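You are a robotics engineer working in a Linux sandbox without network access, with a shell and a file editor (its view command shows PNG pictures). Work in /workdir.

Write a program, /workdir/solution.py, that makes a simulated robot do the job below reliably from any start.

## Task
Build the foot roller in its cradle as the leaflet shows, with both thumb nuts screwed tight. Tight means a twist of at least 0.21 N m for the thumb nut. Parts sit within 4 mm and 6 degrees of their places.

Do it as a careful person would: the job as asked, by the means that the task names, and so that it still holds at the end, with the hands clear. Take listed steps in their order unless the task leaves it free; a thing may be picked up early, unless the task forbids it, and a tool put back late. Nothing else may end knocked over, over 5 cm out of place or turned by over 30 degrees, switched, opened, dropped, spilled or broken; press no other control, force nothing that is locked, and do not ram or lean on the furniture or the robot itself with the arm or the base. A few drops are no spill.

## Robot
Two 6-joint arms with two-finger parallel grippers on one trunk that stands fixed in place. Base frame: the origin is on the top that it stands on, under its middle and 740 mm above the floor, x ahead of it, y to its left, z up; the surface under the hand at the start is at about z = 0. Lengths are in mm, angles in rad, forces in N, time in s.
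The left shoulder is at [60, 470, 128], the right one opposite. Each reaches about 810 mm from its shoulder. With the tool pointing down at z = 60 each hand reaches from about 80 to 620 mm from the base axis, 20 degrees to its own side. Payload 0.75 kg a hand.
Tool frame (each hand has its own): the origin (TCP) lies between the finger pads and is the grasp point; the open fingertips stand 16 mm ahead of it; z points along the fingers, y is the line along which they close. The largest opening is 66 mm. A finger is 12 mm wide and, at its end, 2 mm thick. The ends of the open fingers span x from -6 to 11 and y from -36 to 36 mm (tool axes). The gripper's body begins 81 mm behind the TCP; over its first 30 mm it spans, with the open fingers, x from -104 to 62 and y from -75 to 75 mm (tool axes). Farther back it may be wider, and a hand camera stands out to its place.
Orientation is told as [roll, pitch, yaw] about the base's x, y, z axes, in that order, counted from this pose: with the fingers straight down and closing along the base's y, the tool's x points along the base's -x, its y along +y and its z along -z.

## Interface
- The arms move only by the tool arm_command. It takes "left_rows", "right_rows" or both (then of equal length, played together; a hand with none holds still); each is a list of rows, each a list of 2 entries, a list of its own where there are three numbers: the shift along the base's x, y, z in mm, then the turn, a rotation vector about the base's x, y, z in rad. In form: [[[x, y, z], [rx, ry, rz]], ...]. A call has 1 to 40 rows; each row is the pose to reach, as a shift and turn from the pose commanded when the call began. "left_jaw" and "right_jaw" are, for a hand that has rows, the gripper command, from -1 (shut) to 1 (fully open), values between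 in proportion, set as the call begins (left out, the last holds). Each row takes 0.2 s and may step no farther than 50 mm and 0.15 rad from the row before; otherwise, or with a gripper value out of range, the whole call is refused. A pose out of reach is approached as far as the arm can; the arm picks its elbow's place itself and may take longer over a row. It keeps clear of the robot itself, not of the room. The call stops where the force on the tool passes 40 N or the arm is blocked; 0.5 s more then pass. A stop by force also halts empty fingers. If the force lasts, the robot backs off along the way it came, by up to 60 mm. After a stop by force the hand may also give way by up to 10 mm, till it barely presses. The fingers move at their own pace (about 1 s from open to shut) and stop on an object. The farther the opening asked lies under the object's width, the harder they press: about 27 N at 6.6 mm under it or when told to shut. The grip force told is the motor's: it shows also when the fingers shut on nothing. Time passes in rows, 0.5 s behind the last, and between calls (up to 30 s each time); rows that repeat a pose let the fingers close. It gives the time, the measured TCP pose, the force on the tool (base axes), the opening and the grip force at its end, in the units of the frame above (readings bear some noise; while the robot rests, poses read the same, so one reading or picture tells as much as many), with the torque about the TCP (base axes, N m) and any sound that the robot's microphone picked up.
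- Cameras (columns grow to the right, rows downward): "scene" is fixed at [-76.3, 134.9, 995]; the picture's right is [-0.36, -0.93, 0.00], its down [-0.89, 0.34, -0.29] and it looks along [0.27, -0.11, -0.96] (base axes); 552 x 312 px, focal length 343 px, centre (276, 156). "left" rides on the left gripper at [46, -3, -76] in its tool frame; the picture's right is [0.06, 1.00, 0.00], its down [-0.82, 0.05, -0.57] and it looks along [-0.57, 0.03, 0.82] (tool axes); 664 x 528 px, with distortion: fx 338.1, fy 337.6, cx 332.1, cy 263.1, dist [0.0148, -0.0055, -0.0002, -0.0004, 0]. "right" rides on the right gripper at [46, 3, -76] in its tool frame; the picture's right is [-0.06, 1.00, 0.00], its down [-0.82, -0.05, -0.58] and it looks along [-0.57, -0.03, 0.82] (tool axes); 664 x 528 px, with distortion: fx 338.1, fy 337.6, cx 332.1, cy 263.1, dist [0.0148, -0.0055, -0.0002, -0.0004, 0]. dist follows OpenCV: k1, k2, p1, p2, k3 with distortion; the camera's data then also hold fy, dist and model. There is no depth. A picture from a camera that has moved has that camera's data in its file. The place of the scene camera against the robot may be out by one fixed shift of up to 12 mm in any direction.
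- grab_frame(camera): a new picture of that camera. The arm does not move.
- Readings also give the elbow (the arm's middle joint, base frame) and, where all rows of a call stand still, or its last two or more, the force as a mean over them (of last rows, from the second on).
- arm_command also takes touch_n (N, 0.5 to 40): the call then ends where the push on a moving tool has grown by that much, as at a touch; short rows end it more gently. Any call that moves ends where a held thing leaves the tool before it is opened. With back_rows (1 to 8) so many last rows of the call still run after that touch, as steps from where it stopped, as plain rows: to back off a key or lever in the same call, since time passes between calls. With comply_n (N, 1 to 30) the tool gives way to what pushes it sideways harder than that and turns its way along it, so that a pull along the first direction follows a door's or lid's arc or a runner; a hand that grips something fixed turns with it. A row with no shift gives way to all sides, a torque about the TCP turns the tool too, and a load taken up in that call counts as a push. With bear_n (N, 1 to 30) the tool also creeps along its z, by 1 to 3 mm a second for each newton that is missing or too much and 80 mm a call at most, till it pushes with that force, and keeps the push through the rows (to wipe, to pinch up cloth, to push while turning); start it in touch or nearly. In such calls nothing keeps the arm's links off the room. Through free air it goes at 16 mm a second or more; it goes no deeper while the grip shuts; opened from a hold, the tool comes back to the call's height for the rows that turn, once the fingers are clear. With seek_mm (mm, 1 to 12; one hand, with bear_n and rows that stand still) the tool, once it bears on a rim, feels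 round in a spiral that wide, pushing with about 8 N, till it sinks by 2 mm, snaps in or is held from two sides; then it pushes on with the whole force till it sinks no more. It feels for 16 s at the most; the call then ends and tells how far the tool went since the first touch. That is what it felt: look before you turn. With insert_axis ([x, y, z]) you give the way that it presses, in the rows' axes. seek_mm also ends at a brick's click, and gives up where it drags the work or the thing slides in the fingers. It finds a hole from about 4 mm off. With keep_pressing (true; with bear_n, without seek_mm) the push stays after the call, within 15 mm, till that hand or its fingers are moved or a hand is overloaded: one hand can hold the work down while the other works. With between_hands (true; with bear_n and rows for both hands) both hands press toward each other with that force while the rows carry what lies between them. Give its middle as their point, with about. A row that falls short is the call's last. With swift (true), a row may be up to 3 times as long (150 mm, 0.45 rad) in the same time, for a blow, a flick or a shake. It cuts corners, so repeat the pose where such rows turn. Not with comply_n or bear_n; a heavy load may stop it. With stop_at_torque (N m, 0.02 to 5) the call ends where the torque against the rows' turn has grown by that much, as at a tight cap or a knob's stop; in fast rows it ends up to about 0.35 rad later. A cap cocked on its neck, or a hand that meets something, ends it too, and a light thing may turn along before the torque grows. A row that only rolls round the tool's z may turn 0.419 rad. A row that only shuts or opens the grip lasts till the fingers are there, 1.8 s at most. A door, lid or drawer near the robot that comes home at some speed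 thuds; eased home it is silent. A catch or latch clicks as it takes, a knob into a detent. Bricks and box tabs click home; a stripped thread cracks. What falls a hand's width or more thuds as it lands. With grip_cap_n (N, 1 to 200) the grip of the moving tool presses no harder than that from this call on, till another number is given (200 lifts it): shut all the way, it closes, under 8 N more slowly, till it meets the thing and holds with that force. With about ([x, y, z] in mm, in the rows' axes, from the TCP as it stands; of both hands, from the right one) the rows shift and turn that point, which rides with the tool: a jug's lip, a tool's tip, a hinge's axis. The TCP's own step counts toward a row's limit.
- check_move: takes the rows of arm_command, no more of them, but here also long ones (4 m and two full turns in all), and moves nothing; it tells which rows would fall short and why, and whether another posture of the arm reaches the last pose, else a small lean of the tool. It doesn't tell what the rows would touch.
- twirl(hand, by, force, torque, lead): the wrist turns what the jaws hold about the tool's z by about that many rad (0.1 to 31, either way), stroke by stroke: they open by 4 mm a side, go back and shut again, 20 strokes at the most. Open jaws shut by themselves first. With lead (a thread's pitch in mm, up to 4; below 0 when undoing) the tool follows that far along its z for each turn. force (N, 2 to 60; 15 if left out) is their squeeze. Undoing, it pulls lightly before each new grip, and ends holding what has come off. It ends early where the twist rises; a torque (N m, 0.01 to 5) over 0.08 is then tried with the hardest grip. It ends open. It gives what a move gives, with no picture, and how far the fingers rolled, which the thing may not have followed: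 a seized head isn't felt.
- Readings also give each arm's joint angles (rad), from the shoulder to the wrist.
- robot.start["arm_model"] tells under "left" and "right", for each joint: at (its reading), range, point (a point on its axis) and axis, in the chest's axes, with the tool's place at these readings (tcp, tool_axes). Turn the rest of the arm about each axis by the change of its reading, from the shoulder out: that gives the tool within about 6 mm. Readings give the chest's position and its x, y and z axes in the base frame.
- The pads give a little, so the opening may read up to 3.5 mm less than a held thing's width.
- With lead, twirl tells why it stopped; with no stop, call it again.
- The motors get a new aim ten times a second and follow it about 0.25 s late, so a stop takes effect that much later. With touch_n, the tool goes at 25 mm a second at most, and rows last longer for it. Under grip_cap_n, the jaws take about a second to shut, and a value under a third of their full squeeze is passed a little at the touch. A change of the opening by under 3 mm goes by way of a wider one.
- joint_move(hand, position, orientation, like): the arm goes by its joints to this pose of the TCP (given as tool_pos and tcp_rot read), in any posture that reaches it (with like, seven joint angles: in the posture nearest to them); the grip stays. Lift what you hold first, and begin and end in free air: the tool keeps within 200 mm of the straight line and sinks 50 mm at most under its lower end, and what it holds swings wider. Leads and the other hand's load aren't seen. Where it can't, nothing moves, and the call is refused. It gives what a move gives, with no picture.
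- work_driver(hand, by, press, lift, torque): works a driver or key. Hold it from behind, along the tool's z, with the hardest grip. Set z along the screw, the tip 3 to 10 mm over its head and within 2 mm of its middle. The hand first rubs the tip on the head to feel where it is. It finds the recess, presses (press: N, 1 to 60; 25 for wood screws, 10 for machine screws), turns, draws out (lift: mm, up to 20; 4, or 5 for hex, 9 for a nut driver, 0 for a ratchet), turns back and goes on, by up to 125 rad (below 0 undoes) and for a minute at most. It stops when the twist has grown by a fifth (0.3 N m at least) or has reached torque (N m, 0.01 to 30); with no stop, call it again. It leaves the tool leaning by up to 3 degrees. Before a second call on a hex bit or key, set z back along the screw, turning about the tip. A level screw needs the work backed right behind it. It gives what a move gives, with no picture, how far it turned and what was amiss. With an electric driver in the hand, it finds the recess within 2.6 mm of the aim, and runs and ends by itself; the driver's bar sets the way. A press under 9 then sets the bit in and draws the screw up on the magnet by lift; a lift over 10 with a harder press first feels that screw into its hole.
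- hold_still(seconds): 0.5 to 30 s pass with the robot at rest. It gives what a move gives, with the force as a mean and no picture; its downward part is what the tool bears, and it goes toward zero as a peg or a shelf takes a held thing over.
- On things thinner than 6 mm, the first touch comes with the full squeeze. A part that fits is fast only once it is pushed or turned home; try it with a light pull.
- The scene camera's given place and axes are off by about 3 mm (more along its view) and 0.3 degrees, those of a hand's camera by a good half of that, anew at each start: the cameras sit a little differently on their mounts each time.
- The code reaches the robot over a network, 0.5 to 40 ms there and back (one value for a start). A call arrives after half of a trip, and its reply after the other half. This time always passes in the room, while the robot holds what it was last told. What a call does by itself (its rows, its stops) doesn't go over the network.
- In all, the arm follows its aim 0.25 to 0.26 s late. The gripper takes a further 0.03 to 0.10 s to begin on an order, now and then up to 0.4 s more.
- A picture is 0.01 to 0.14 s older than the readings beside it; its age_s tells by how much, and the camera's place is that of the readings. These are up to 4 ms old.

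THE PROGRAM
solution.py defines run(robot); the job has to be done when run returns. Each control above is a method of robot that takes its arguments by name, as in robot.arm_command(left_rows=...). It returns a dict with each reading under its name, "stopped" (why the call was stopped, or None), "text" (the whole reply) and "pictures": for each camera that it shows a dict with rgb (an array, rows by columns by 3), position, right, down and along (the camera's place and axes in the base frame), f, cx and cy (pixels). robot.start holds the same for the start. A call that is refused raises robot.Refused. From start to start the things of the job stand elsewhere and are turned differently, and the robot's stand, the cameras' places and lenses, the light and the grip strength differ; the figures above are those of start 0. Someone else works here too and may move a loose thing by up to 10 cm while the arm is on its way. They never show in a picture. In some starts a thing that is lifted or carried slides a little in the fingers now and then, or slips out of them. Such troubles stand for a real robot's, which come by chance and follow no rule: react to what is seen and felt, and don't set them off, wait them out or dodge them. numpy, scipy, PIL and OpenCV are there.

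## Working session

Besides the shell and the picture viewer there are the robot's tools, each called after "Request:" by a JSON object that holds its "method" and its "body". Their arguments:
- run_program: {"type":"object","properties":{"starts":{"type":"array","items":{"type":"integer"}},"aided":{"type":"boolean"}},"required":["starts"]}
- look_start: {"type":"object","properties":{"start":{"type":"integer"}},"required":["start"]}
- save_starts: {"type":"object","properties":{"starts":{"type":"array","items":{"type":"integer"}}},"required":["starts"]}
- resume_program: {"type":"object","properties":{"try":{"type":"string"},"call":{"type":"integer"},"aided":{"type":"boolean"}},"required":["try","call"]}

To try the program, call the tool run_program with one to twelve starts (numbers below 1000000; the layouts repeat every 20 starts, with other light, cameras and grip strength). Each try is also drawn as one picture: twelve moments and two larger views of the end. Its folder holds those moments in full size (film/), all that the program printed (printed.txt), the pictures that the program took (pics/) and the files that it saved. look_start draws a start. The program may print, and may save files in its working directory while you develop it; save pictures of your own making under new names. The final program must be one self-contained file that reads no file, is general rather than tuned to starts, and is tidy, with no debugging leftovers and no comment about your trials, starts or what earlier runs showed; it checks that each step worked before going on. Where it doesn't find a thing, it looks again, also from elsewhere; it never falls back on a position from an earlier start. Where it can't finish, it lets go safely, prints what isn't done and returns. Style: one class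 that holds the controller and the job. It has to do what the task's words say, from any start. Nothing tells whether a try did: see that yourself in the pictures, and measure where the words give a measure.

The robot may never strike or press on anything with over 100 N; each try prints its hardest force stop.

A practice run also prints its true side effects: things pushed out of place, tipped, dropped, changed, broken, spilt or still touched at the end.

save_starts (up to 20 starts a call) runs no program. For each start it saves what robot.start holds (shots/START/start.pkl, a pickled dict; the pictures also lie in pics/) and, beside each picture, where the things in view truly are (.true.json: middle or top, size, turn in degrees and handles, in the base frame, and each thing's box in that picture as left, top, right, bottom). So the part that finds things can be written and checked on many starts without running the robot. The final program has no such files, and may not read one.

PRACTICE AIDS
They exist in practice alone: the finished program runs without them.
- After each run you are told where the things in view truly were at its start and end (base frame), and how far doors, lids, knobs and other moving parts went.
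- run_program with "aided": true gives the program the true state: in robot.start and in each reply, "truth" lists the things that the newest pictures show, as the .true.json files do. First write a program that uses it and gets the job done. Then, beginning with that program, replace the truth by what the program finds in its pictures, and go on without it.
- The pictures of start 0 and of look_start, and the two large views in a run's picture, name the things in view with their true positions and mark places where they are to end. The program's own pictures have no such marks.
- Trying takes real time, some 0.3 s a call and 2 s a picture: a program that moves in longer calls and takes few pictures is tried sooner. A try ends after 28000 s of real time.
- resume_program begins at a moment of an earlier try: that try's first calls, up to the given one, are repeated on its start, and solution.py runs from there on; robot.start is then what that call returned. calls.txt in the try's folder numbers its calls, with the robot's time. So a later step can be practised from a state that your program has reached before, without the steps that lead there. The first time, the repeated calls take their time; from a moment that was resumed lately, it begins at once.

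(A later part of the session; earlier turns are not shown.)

View /workdir/runs/021_start73/film.png

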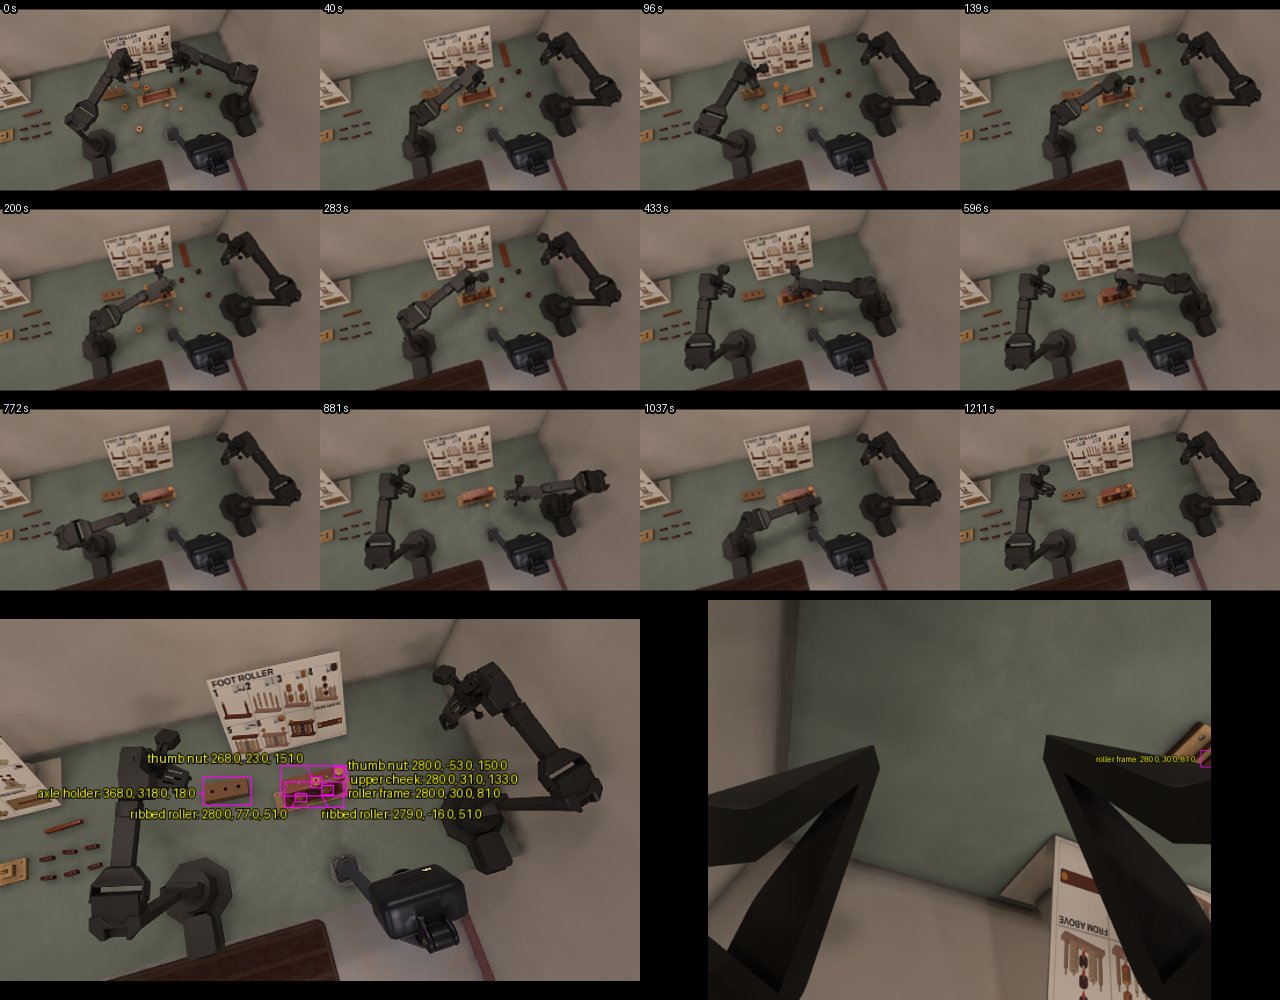

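```bash
cd /workdir/dev; cat src/g_job.py; cat src/f_handle.py
```

```text
    # ---- Screwing a nut down

    def twist(self, hand):
        return self.reading[hand + "_ft_torque"][2]

    def grip_nut(self, hand, squeeze):
        self.set_jaws(hand, 0, grip_cap_n=squeeze)
        if abs(self.opening(hand) - 2 * RADIUS["nut"]) > 5:
            raise RuntimeError("the nut is not on its stud")

    def wind_back(self, hand, goal, angle):
        """Opens, turns the wrist back with the fingertips clear of the cheek, and centres anew."""
        pads = GRIP["nut"][0]
        self.set_jaws(hand, 52, grip_cap_n=200)
        for share in (0.2, 0.8):
            low = goal[2, 3] - apply(self.tool(hand), pads)[2] + max(self.preload(hand), 0)
            if abs(low) > 1:
                self.command(hand, [shifted(self.aim[hand], np.clip(low, -2, 8) * UP)])
            self.roll(hand, -share * angle)
        self.steer(hand, pose(pads), goal, 0.8)

    def tighten(self, hand, drag):
        """Turns a snug nut on in small steps till it is tight or the pads slip over its knurl.

        Gives the twist reached, less the wrist's own drag.
        """
        self.grip_nut(hand, 200)
        twists, reached = [0.0, 0.0], []
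        for _ in range(24):
            self.roll(hand, 0.025)
            twists.append(self.twist(hand) - drag)
            reached.append(np.mean(twists[-3:]))
            if reached[-1] > TIGHTEN_TO or reached[-1] < max(reached) - 0.07:
                break
        LOG('tighten',drag,np.array(twists[2:]),self.reading[hand+'_finger_force'],TRUTH('nut',self.tool(hand)[:3,3]))#DEV
        return max(reached)

    def screw_down(self, hand, seat):
        """Runs the nut down stroke by stroke till the twist rises, then tightens it."""
        drags, snug, tries = [0.09], False, 0
        for _ in range(24):
            if snug:
                twist = self.tighten(hand, np.median(drags))
                if twist > max(TIGHTEN_TO - 0.02 * tries, TIGHT + 0.03):
                    return
                snug = twist > 0.07
                tries += snug
            else:
                self.grip_nut(hand, 18)
                snug = self.roll(hand, ROLL_RANGE - self.read_joints(hand)[5], 0.2,
                                 stop_at_torque=0.08)
                drags += [] if snug else [self.twist(hand)]
                LOG('stroke',snug,self.twist(hand),self.opening(hand),(apply(self.tool(hand),GRIP['nut'][0])-seat[:3,3]).round(1),'%.1f'%self.preload(hand),(TRUTH('nut',seat[:3,3]) or [0])[1:],(TRUTH('frame',seat[:3,3]) or [0]*3)[2])#DEV
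            wrist = self.read_joints(hand)[5]
            self.wind_back(hand, shifted(seat, max(17, 22 - len(drags)) * UP),
                           np.pi * (wrist > 2.0) if snug else wrist + ROLL_RANGE)
        raise RuntimeError("the nut does not get tight")

    def back_to_nut(self, place):
        """Brings the open fingers round the nut that was left on its stud, if it is still there."""
        hand, tool = self.on_stud.hand, self.on_stud.tool
        if not self.inspect(hand, "nut", place + 3 * UP, tolerance=7.0):
            self.on_stud, self.last_seen["nut"] = None, tool[:3, 3]
            return
        self.travel(hand, shifted(tool, 30 * UP), 52)
        self.move(hand, shifted(tool, 7 * UP), step=8)
        if not self.touch_down(hand, tool, GRIP["nut"][0]):
            raise RuntimeError("the fingers do not get down round the nut")

    def fit_nut(self, place):
        if self.on_stud:
            self.back_to_nut(place)
        if not self.on_stud:
            plan = self.fetch("nut", place)
            seat = self.lower_in(plan, place) @ pose(place)
            self.on_stud = SimpleNamespace(hand=plan.hand, tool=self.tool(plan.hand), seat=seat)
            CHECKPOINT('on stud')#DEV
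        hand = self.on_stud.hand
        self.held[hand] = None
        self.command(hand, [shifted(self.aim[hand], np.clip(self.preload(hand) - 4, 0, 30) * UP)])
        self.look(hand)#DEV
        self.screw_down(hand, self.on_stud.seat)
        return hand

    # ---- Checking the work

    def shows_seated(self, view, frame, kind, place, tolerance):
        """Whether a picture shows a part at its place on the frame."""
        seat = frame @ pose(place)
        if kind == "bead":
            facing = 5 * unit((view.camera[:3, 3] - seat[:3, 3]) * (1, 1, 0))
            heights = np.r_[np.linspace(8, HEIGHT[kind] - 6, 10), HEIGHT[kind] + np.arange(7, 12)]
            colours = sample(view.colour, project(view, view.camera,
                                                  seat[:3, 3] + facing + heights[:, None] * UP))
            bare = colours @ BARE_AXLE[:3] + BARE_AXLE[3]
            LOG('seated? bead',place,np.median(bare[:10]),np.median(bare[10:]))#DEV
            return np.median(bare[:10]) < 0 < np.median(bare[10:])
        others = [(part.kind, part.place) for part in self.built if norm(part.place - place) > 1]
        others += [("post", (x, 0, 0)) for x in (-POST_AT, POST_AT)]
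        rods = sum((part_rods(other, frame @ pose(at), 0) for other, at in others), [])
        fit = fit_outline([view], part_outline(kind), seat, (0.7, 0.7, 1.5, 0.005, 0.005, 0.002),
                          (8, 5, 3), rods, slack=1.5)
        LOG('seated?',kind,place,fit.count,fit.share,gap(seat,fit.pose)[:3])#DEV
        return fit.count > 15 and fit.share > 0.48 and norm(gap(seat, fit.pose)[:3]) < tolerance

    def inspect(self, hand, kind, place, tolerance=4.0):
        """Looks, from several sides if need be, whether a part sits at its place."""
        point = apply(self.frame, place if kind == "nut" else (place[0] / 2, 0, 70))
        shares = []
        for view in filter(None, (self.view_from(hand, point, *angle) for angle in CHECK_VIEWS)):
            frame = fit_outline([view], self.assembly_outline, self.frame,
                                (1.5, 1.5, 0.5, 0.003, 0.003, 0.005), (6, 4, 3))
            SHOW('check',view,(self.assembly_outline,self.frame,()))#DEV
            LOG('check frame',frame.count,frame.share)#DEV
            if self.shows_seated(view, frame.pose, kind, place, tolerance):
                return True
            shares.append(frame.share)
        self.upset = max(shares, default=1) < 0.35
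        return False

    # ---- Keeping track of the parts

    def known(self, kind):
        return [part for part in self.loose if part.kind == kind]

    def forget(self, part):
        self.loose = [other for other in self.loose if other is not part]
        self.last_seen[part.kind] = middle(part)

    def missing(self, kind):
        """How many parts of a kind are neither built in nor known to lie somewhere."""
        return (sum(step[0] == kind for step in STEPS)
                - sum(part.kind == kind for part in self.loose + self.built))

    def note_parts(self, views, kinds):
        """Takes what these pictures show into the list of loose parts."""
        for kind in kinds:
            for part in self.find_parts(views, kind):
                same = [old for old in self.known(kind) if norm(middle(old) - middle(part)) < 26]
                if part.score > 0.15 or (not same and self.missing(kind) > 0):
                    self.loose = [old for old in self.loose if not any(old is s for s in same)]
                    self.loose.append(part)
        LOG('stock',[(p.kind[0],*p.pose[:2,3].round().astype(int).tolist(),round(p.score,1),round(tilt(p.pose))) for p in self.loose])#DEV

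    def search_views(self, kind):
        """Sets of pictures: first of where a part was last, then of more and more of the table."""
        if kind in self.last_seen:
            yield self.views_of(self.last_seen.pop(kind) * (1, 1, 0), SEARCH_VIEWS)
        self.stand_back()
        yield [self.look("scene")]
        yield self.survey(SURVEY)
        for x in (90, -110):
            yield self.views_of(self.frame[:3, 3] + (x, 0, 0), SEARCH_VIEWS)
        self.stand_back()
        yield self.survey(WIDER_SURVEY)

    def search(self, kind):
        """Looks for the missing parts of a kind, in whatever pose they may have come to rest."""
        others = [other for other in KINDS[KINDS.index(kind):] if other != kind or kind == "axle"]
        examined = []
        for views in filter(None, self.search_views(kind)):
            if len(views) > 1:
                self.note_parts(views, others)
            for guess in self.strays(views, kind):
                if self.missing(kind) > 0 and all(norm(guess[:3, 3] - at) > 30 for at in examined):
                    examined.append(guess[:3, 3])
                    self.examine(kind, guess[:3, 3])
            if self.missing(kind) <= 0:
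                return

    def examine(self, kind, point):
        """Looks closely at a point of the table, and notes the part if there is one."""
        views = self.views_of(point, CLOSE_VIEWS)
        for guess in self.strays(views, kind) if views else ():
            if norm(guess[:3, 3] - point) < 80 and (part := self.fit_stray(views, kind, guess)):
                self.loose.append(part)
                return

    def take_stock(self):
        self.recover()
        views = self.survey(SURVEY)
        if not self.calibrate_on_frame(views):
            views += self.survey(WIDER_SURVEY)
            if not self.calibrate_on_frame(views):
                raise RuntimeError("the frame is not to be seen")
        self.find_leaflet(views)
        self.note_parts(views, KINDS)

    # ---- The job

    def boxed_in(self, part):
        """Whether what is built before its turn would leave no room to grip a part."""
        earlier = [placed_balls(self.frame @ pose(place), part_balls(kind)) for kind, place in STEPS
                   if KINDS.index(kind) <= KINDS.index(part.kind)][:-1]
        for hand in HANDS:
            balls = np.concatenate([self.obstacles(hand, self.loose, other_hand=False)] + earlier)
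            if any(self.table_grip(hand, part.kind, part.pose, lean, balls, 8)
                   for lean in TABLE_LEANS):
                return False
        return True

    def make_room(self):
        """Moves parts out of the narrow places that the growing roller would shut off."""
        for part in list(self.loose):
            if part.kind != "axle" and tilt(part.pose) < 0.2 and self.boxed_in(part):
                place = [place for kind, place in STEPS if kind == part.kind][-1]
                LOG('BOXED',part.kind,part.pose[:2,3])#DEV
                if plan := self.plan_relay([part], np.array(place)):
                    self.pick(plan)
                    self.set_down(plan.hand, plan.spot, plan.put)

    def fetch(self, kind, place):
        """Gets a part into a hand that can fit it, by way of the table if need be."""
        for hand in HANDS:
            if self.held[hand]:
                self.put_back(hand)
        if self.missing(kind) > 0 and (kind in self.last_seen or not self.known(kind)):
            self.search(kind)
        for _ in range(6):
            parts = self.known(kind)
            fallen = [part for part in parts if tilt(part.pose) > 0.4]
            plan = (self.best_plan(fallen, place) or self.plan_relay(fallen, place)
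                    or self.best_plan(parts, place) or self.plan_relay(parts, place))
            if not plan:
                for part in parts:
                    self.forget(part)
                break
            self.pick(plan)
            if plan.spot is None:
                return plan
            self.set_down(plan.hand, plan.spot, plan.put)
        raise LookupError(f"no {kind} is found within reach")

    def put_back(self, hand):
        plan = self.held[hand].plan
        self.set_down(hand, plan.at, plan.pick)

    def slip_on(self, kind, place):
        """Puts a part on; one that leaves the fingers right over its place may still be on."""
        plan = self.fetch(kind, place)
        try:
            self.lower_in(plan, place)
        except RuntimeError:
            miss = self.held_pose(plan.hand)[:3, 3] - apply(self.frame, place)
            if self.holds(plan.hand) or norm(miss[:2]) > 8:
                raise
        return plan.hand

    def fit_part(self, kind, place):
        if self.upset:
            raise LookupError("the frame no longer stands in its cradle")
        hand = self.fit_nut(place) if kind == "nut" else self.slip_on(kind, place)
        self.let_go(hand, 190)
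        self.recover()
        part = SimpleNamespace(kind=kind, place=place, pose=self.frame @ pose(place))
        self.built.append(part)
        self.last_seen.pop(kind, None)
        if not self.inspect(hand, kind, place):
            self.built.pop()
            self.last_seen[kind] = middle(part)
            raise RuntimeError(f"the {kind} is not seen at its place")
        self.on_stud = None

    def recover(self):
        """Brings the hands into free air, and notes what has left the fingers."""
        for hand in HANDS:
            if self.held[hand] and not self.holds(hand):
                self.last_seen[self.held[hand].kind] = self.held_pose(hand)[:3, 3]
                self.held[hand] = None
            if self.held[hand]:
                self.rise(hand, 195)
            elif self.tool(hand)[2, 3] < 175:
                self.let_go(hand, 190)
            if hand in self.unsure:
                self.regain_aim(hand)

    def persist(self, action, *arguments):
        """Does something, and does it anew after each setback, within reason."""
        patience, trouble = 8, None
        while patience > 0:
            try:
                if trouble:
                    self.recover()
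                return action(*arguments)
            except (RuntimeError, LookupError, self.robot.Refused) as setback:
                LOG('SETBACK',repr(setback))#DEV
                if type(setback) in (KeyError,IndexError):raise#DEV
                trouble = setback
                patience -= 3 if isinstance(setback, LookupError) else 1
        raise RuntimeError(trouble)

    def stand_back(self):
        for hand in HANDS:
            if self.held[hand]:
                self.put_back(hand)
        for hand in sorted(HANDS, key=lambda hand: abs(self.tool(hand)[1, 3])):
            self.park(hand)

    def build(self):
        try:
            self.persist(self.take_stock)
            CHECKPOINT('stock')#DEV
            self.persist(self.make_room)
            for kind, place in STEPS:
                self.persist(self.fit_part, kind, np.array(place, float))
                CHECKPOINT(kind)#DEV
            print("The foot roller is built and both thumb nuts are tight.")
        except RuntimeError as trouble:
            left = ", ".join(kind for kind, _ in STEPS[len(self.built):])
            print(f"Not done ({trouble}). Still to be fitted: {left}.")
        try:
            self.persist(self.recover)
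            self.persist(self.stand_back)
        except RuntimeError as trouble:
            print(f"The hands could not be drawn back ({trouble}).")


def run(robot):
    FootRollerBuilder(robot).build()
    # ---- Planning grips
< truncated lines 322-335 >
...        if room > least:
                    options.append((min(room, 16) - 2 * turn - 6 * tool[2, 2], inv(at) @ tool))
        return max(options, key=lambda option: option[0], default=None)

    def seat_grip(self, hand, kind, place, lean, balls):
        """The best grip, as (merit, grip), for putting a part at its place on the frame."""
        seat = self.frame @ pose(place)
        inward = 0.0 if SIDE[hand] * seat[1, 0] < 0 else np.pi
        turns = np.arange(-2, 2.9, 0.4) if abs(lean) > 0.5 else (0.0, 0.2, 0.4)
        top = GATES[kind][0][0] - place[2] + 16
        options = []
        for turn in turns[:1] if kind == "cheek" else turns:
            grip = grip_on(kind, inward + SIDE[hand] * turn, lean)
            over = shifted(seat @ grip, top * UP)
            if self.reaches(hand, seat @ grip) and self.reaches(hand, over):
                fall = self.free_fall(kind, seat @ grip, balls)
                if fall <= (45 if kind in SLIDERS else 0):
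                    strain = max(0, stretch(self.shoulder[hand], over) - 570)
                    options.append((-fall / 10 - 3 * abs(turn) - strain / 4, grip))
        return max(options, key=lambda option: option[0], default=None)

    def free_fall(self, kind, seated, balls):
        """How far over its seated pose the hand has to stop and open."""
        boxes = hand_boxes(2 * RADIUS[kind] + 10)
        return next((rise + 3 for rise in range(60, -1, -3)
                     if clearance(boxes, shifted(seated, rise * UP), balls) < 4), 0)

    def plan_carry(self, hand, part, place, spot, without):
        """Ways for a hand to take a part to a place on the frame, or to a spot on the table."""
        kind, balls = part.kind, self.obstacles(hand, [part, *without], other_hand=False)
        plans = []
        for at, lean in ways_to_grip(part, spot):
            pick = self.table_grip(hand, kind, at, lean, balls)
            put = pick and (self.seat_grip(hand, kind, place, lean, balls) if spot is None
                            else self.table_grip(hand, kind, spot, lean, balls))
            if put:
                merit = pick[0] + put[0] - (0 if lies(at) else 30 * abs(lean))
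                plans.append(SimpleNamespace(hand=hand, part=part, at=at, spot=spot, pick=pick[1],
                                             put=put[1], merit=merit))
            if len(plans) == 3:
                break
        return plans

    def best_plan(self, parts, place=None, spot=None, without=()):
        plans = [plan for part in parts for hand in HANDS
                 for plan in self.plan_carry(hand, part, place, spot, without)]
        return max(plans, key=lambda plan: plan.merit, default=None)

    def free_spots(self, part, lying):
        """Poses for a part on the bare table between the arms, the best first."""
        balls = self.obstacles("left", without=[part], other_hand=False)
        long = part.kind in ("cheek", "axle")
        half = np.add(CHEEK_HALF if long else (RADIUS[part.kind],) * 2, 20)
        boxes = np.array([[(*-half, 0), (*half, 170)]])
        spots = [flat_pose(x, y, yaw) for x in range(110, 440, 30) for y in range(-360, 361, 30)
                 for yaw in (np.arange(0, np.pi, np.pi / 4) if long or lying else (0,))]
        rooms = [clearance(boxes, spot, balls) for spot in spots]
        merits = [room - 0.05 * norm(spot[:2, 3] - part.pose[:2, 3]) - 0.1 * abs(spot[1, 3])
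                  for room, spot in zip(rooms, spots)]
        rest = resting(part.kind, np.pi / 2 * lying)
        return [spots[index] @ rest for index in np.argsort(merits)[::-1] if rooms[index] > 0]

    def plan_relay(self, parts, place):
        """How to set one of the parts down where a hand can take it further.

        That is upright if it can be, else lying so that it can be turned up next.
        """
        for lying in (False, True):
            for part in sorted(parts, key=lambda part: abs(part.pose[1, 3])):
                if tilt(part.pose) < 0.4 if lying else part.kind == "axle":
                    continue
                for spot in self.free_spots(part, lying)[:120]:
                    there = SimpleNamespace(kind=part.kind, pose=spot)
                    upright = flat_pose(*spot[:2, 3]) if lying and part.kind != "axle" else None
                    plan = self.best_plan([part], spot=spot)
                    onward = plan and self.best_plan([there], place, upright, [part])
                    if onward and self.reaches(onward.hand,
                                               shifted(onward.at @ onward.pick, 50 * UP), 12):
                        return plan
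        return None

    # ---- Picking up and setting down

    def follow_holder(self, view):
        """Notes how far the holder, and the axles in it, have shifted."""
        fit = fit_outline([view], holder_outline, self.holder, (5, 5, 0.3, 1e-3, 1e-3, 0.05),
                          (24, 14, 7, 4), slack=1.8)
        LOG('holder',fit.count,fit.share,gap(self.holder,fit.pose))#DEV
        if fit.count > 15 and fit.share > 0.5:
            change, self.holder = fit.pose @ inv(self.holder), fit.pose
            for part in self.known("axle"):
                part.pose = part.pose if lies(part.pose) else change @ part.pose

    def look_closely(self, hand, part):
        """Looks at a part from just above its grip, to see where exactly it is by now."""
        view = self.look(hand)
        stocked = part.kind == "axle" and not lies(part.pose)
        if stocked:
            self.follow_holder(view)
        outline = stocked_axle_outline if stocked else part_outline(part.kind)
        turn = 0.06 if part.kind == "cheek" or lies(part.pose) else 1e-3
        fit = fit_outline([view], outline, part.pose, (4, 4, 0.4, 1e-3, 1e-3, turn),
                          (18, 12, 7, 5, 5), pivot=middle(part), slack=SLACK[part.kind])
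        LOG('close',part.kind,fit.count,fit.share,gap(part.pose,fit.pose)[:3],fit.pose[:3,3],TRUTH(part.kind,fit.pose[:3,3]))#DEV
        SHOW('close',view,(outline,fit.pose,()))#DEV
        if fit.count < 15 or fit.share < (0.3 if stocked else 0.55):
            self.forget(part)
            raise RuntimeError(f"the {part.kind} is not where it was")
        part.pose = fit.pose

    def touch_down(self, hand, tool, in_tool):
        """Lowers the tool to a pose just below, minding a point of it; tells if it got there."""
        goal = tool @ pose(in_tool)
        self.steer(hand, pose(in_tool), goal, 1.0)
        return self.sink(hand, in_tool, goal[2, 3])[2] < goal[2, 3] + 5

    def pick(self, plan):
        """Comes down on a part, looking on the way, grips it and lifts it clear."""
        hand, part, kind = plan.hand, plan.part, plan.part.kind
        LOG('PLAN',kind,hand,'tilt %.2f lean %.2f %.2f'%(tilt(plan.at),np.pi-tilt(plan.at@plan.pick),plan.pick[2,0]),by_ends(plan.pick),plan.at[:2,3],plan.spot is not None and (plan.spot[:2,3],round(tilt(plan.spot),2)))#DEV
        part.pose = plan.at
        self.park(OTHER[hand])
        self.travel(hand, part.pose @ plan.pick @ pose(-(60 if kind == "axle" else 50) * UP),
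                    FULL_OPENING)
        self.look_closely(hand, part)
        self.move(hand, shifted(part.pose @ plan.pick, 7 * UP), step=14,
                  opening=jaw_gap(kind, plan.pick))
        self.look_closely(hand, part)
        plan.at, tool = part.pose, part.pose @ plan.pick
        self.forget(part)
        if not self.touch_down(hand, tool, GRIP[kind][0]):
            raise RuntimeError(f"the fingers do not get down round the {kind}")
        self.set_jaws(hand, 0, grip_cap_n=200)
        LOG('grip',gap(tool,self.tool(hand))[:3],self.opening(hand),self.reading[hand+'_finger_force'])#DEV
        self.held[hand] = SimpleNamespace(
            kind=kind, plan=plan, in_tool=centred(inv(self.tool(hand)) @ part.pose, kind))
        self.check_hold(hand)
        self.move(hand, shifted(tool, 45 * UP), step=9)
        self.check_hold(hand)

    def set_down(self, hand, spot, grip):
        """Puts the held part on a spot of the table."""
        held = self.held[hand]
        self.travel(hand, self.carrying(hand, shifted(spot, 45 * UP), grip))
        self.measure_held(hand, self.look(hand))
        self.move(hand, self.carrying(hand, shifted(spot, 7 * UP), grip), step=14)
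        self.touch_down(hand, self.carrying(hand, spot, grip), held.in_tool[:3, 3])
        self.loose.append(SimpleNamespace(kind=held.kind, pose=spot, score=1.0))
        self.let_go(hand, self.tool(hand)[2, 3] + 55)

    def check_hold(self, hand):
        if not self.holds(hand):
            raise RuntimeError(f"the {self.held[hand].kind} is not in the fingers")

    def holds(self, hand):
        held = self.held[hand]
        return bool(held) and -5 < self.opening(hand) - grip_width(held.kind, held.plan.pick) < 3

    def held_pose(self, hand):
        return self.tool(hand) @ self.held[hand].in_tool

    # ---- Putting a part in its place

    def assembly_outline(self, eye):
        return frame_outline(eye, [(part.kind, part.place) for part in self.built])

    def measure_held(self, hand, view):
        """Measures how the part sits in the fingers; tells whether the picture showed that."""
        self.check_hold(hand)
        held = self.held[hand]
        pads = apply(view.tool, GRIP[held.kind][0])
        outline = held_axle_outline if held.kind == "axle" else part_outline(held.kind)
        fits = []
        for slide, swing in SLIPS:
            guess = nudged(view.tool @ held.in_tool, np.r_[-slide * UP, swing * view.tool[:3, 1]],
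                           pads)
            fit = fit_outline([view], outline, guess, (1.2, 0.7, 1.5, 0.005, 0.03, 0.005),
                              (12, 8, 6, 5), (), pads, view.tool[:3, :3], SLACK[held.kind])
            fits.append((fit.share - 0.05 * bool(slide) - 0.13 * bool(swing), fit))
        _, fit = max(fits, key=lambda entry: entry[0])
        LOG('held',[int(100*f.share) for _,f in fits],fit.share,gap(held.in_tool,inv(view.tool)@fit.pose)*[1,1,1,1e3,1e3,1e3],fit.pose[:3,3],TRUTH(held.kind,fit.pose[:3,3]))#DEV
        if fit.share > 0.6:
            held.in_tool = inv(view.tool) @ fit.pose
        return fit.share > 0.6

    def check_sit(self, hand, view):
        if not self.measure_held(hand, view):
            raise RuntimeError(f"the {self.held[hand].kind} sits askew in the fingers")

    def sight(self, hand, entry):
        """Measures the held part, and the frame as this hand has it, in one picture."""
        view = self.look(hand)
        self.check_sit(hand, view)
        rods = part_rods(self.held[hand].kind, self.held_pose(hand), 1.5)
        fit = fit_outline([view], self.assembly_outline, self.frame,
                          (0.8, 0.8, 0.4, 0.002, 0.002, 0.003), (6, 4, 3), rods,
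                          pivot=apply(self.frame, entry))
        LOG('sight',fit.count,fit.share,apply(fit.pose,entry)-apply(self.frame,entry),gap(self.frame,fit.pose)[3:]*1e3)#DEV
        SHOW('sight',view,(part_outline(self.held[hand].kind),self.held_pose(hand),()),(self.assembly_outline,fit.pose,rods))#DEV
        return fit.pose if fit.count > 30 and fit.share > 0.45 else self.frame

    def carrying(self, hand, at, grip):
        """The tool's pose that puts the held part at a pose, turned about it as in the grip."""
        held = self.held[hand]
        R = grip @ held.in_tool
        turn = np.arctan2(R[1, 0] - R[0, 1], R[0, 0] + R[1, 1])
        if held.kind == "cheek":
            turn = np.pi * round(turn / np.pi)
        return at @ flat_pose(0, 0, turn) @ inv(held.in_tool)

    def pass_gate(self, plan, gate, catch):
        """Lowers the held part's foot into a gate, trying nearby places while it lands beside.

        A nut sinks hardly more than its height may be out by, so each try asks less depth of it.
        """
        hand, held, height = plan.hand, self.held[plan.hand], gate[2, 3]
        depths, misses = np.arange(2, -1, -0.5) if held.kind == "nut" else [3.5] * 10, []
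        if self.held_pose(hand)[2, 3] < height - depths[0]:
            return
        for depth in depths:
            self.move(hand, self.carrying(hand, shifted(gate, 7 * UP), plan.put), step=8)
            self.hover(hand, held.in_tool[:3, 3], height + 3)
            if misses:
                self.check_sit(hand, self.look(hand))
            self.steer(hand, held.in_tool, gate @ pose(next_try(misses, catch)), 0.45 * catch,
                       POST_AT if held.kind == "cheek" else 0.0)
            foot = self.sink(hand, held.in_tool[:3, 3], height - depths[0] - 2.4, 2.4)
            LOG('sunk',next_try(misses,catch)[:2],apply(inv(gate),foot),tilt(self.held_pose(hand)),self.preload(hand),TRUTH(held.kind,gate[:3,3]))#DEV
            if foot[2] < height - depth:
                return
            misses.append(apply(inv(gate), foot))
        raise RuntimeError(f"the {held.kind} does not go in")

    def lower_in(self, plan, place):
        """Carries the held part over its place and feels it through its gates.

        Gives the frame's pose as this hand has it.
        """
        hand, kind = plan.hand, plan.part.kind
        entry = np.r_[place[:2], GATES[kind][0][0]]
        ahead = -unit(plan.put[:3, 0] * (1, 1, 0))
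        lookout = entry + LOOKOUT[kind][0] * ahead + LOOKOUT[kind][1] * UP
        self.travel(hand, self.within_reach(
            hand, self.carrying(hand, self.frame @ pose(lookout), plan.put)))
        frame = self.sight(hand, entry)
        self.move(hand, self.carrying(hand, frame @ pose(entry + 14 * UP), plan.put), step=14)
        for height, catch in GATES[kind]:
            self.pass_gate(plan, frame @ pose((*place[:2], height)), catch)
        if kind != "nut":
            seated = self.carrying(hand, frame @ pose(place), plan.put)
            fall = self.free_fall(kind, seated, self.obstacles(hand))
            self.move(hand, shifted(seated, fall * UP), step=8)
            foot = self.sink(hand, self.held[hand].in_tool[:3, 3], place[2] + fall)
            if foot[2] > place[2] + fall + (10 if kind in SLIDERS else 4):
                raise RuntimeError(f"the {kind} does not go down to its place")
            LOG('down',fall,(inv(frame@pose(place))@self.held_pose(hand))[:3,3],self.preload(hand),TRUTH(kind,self.held_pose(hand)[:3,3]))#DEV
        return frame

    def rise(self, hand, height):
        tool = self.tool(hand)
        if tool[2, 3] < height - 5:
            way = [shifted(tool, share * (height - tool[2, 3]) * UP) for share in (0.3, 0.6, 1)]
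            self.move(hand, *[self.within_reach(hand, stop, 0) for stop in way], step=20)

    def let_go(self, hand, height):
        """Opens the fingers a little and rises straight to a height."""
        easing = shifted(self.aim[hand], np.clip(self.preload(hand) - 3, 0, 30) * UP)
        self.command(hand, [easing] * 3, opening=min(self.opening(hand) + 14, FULL_OPENING))
        self.held[hand] = None
        self.rise(hand, height)
```

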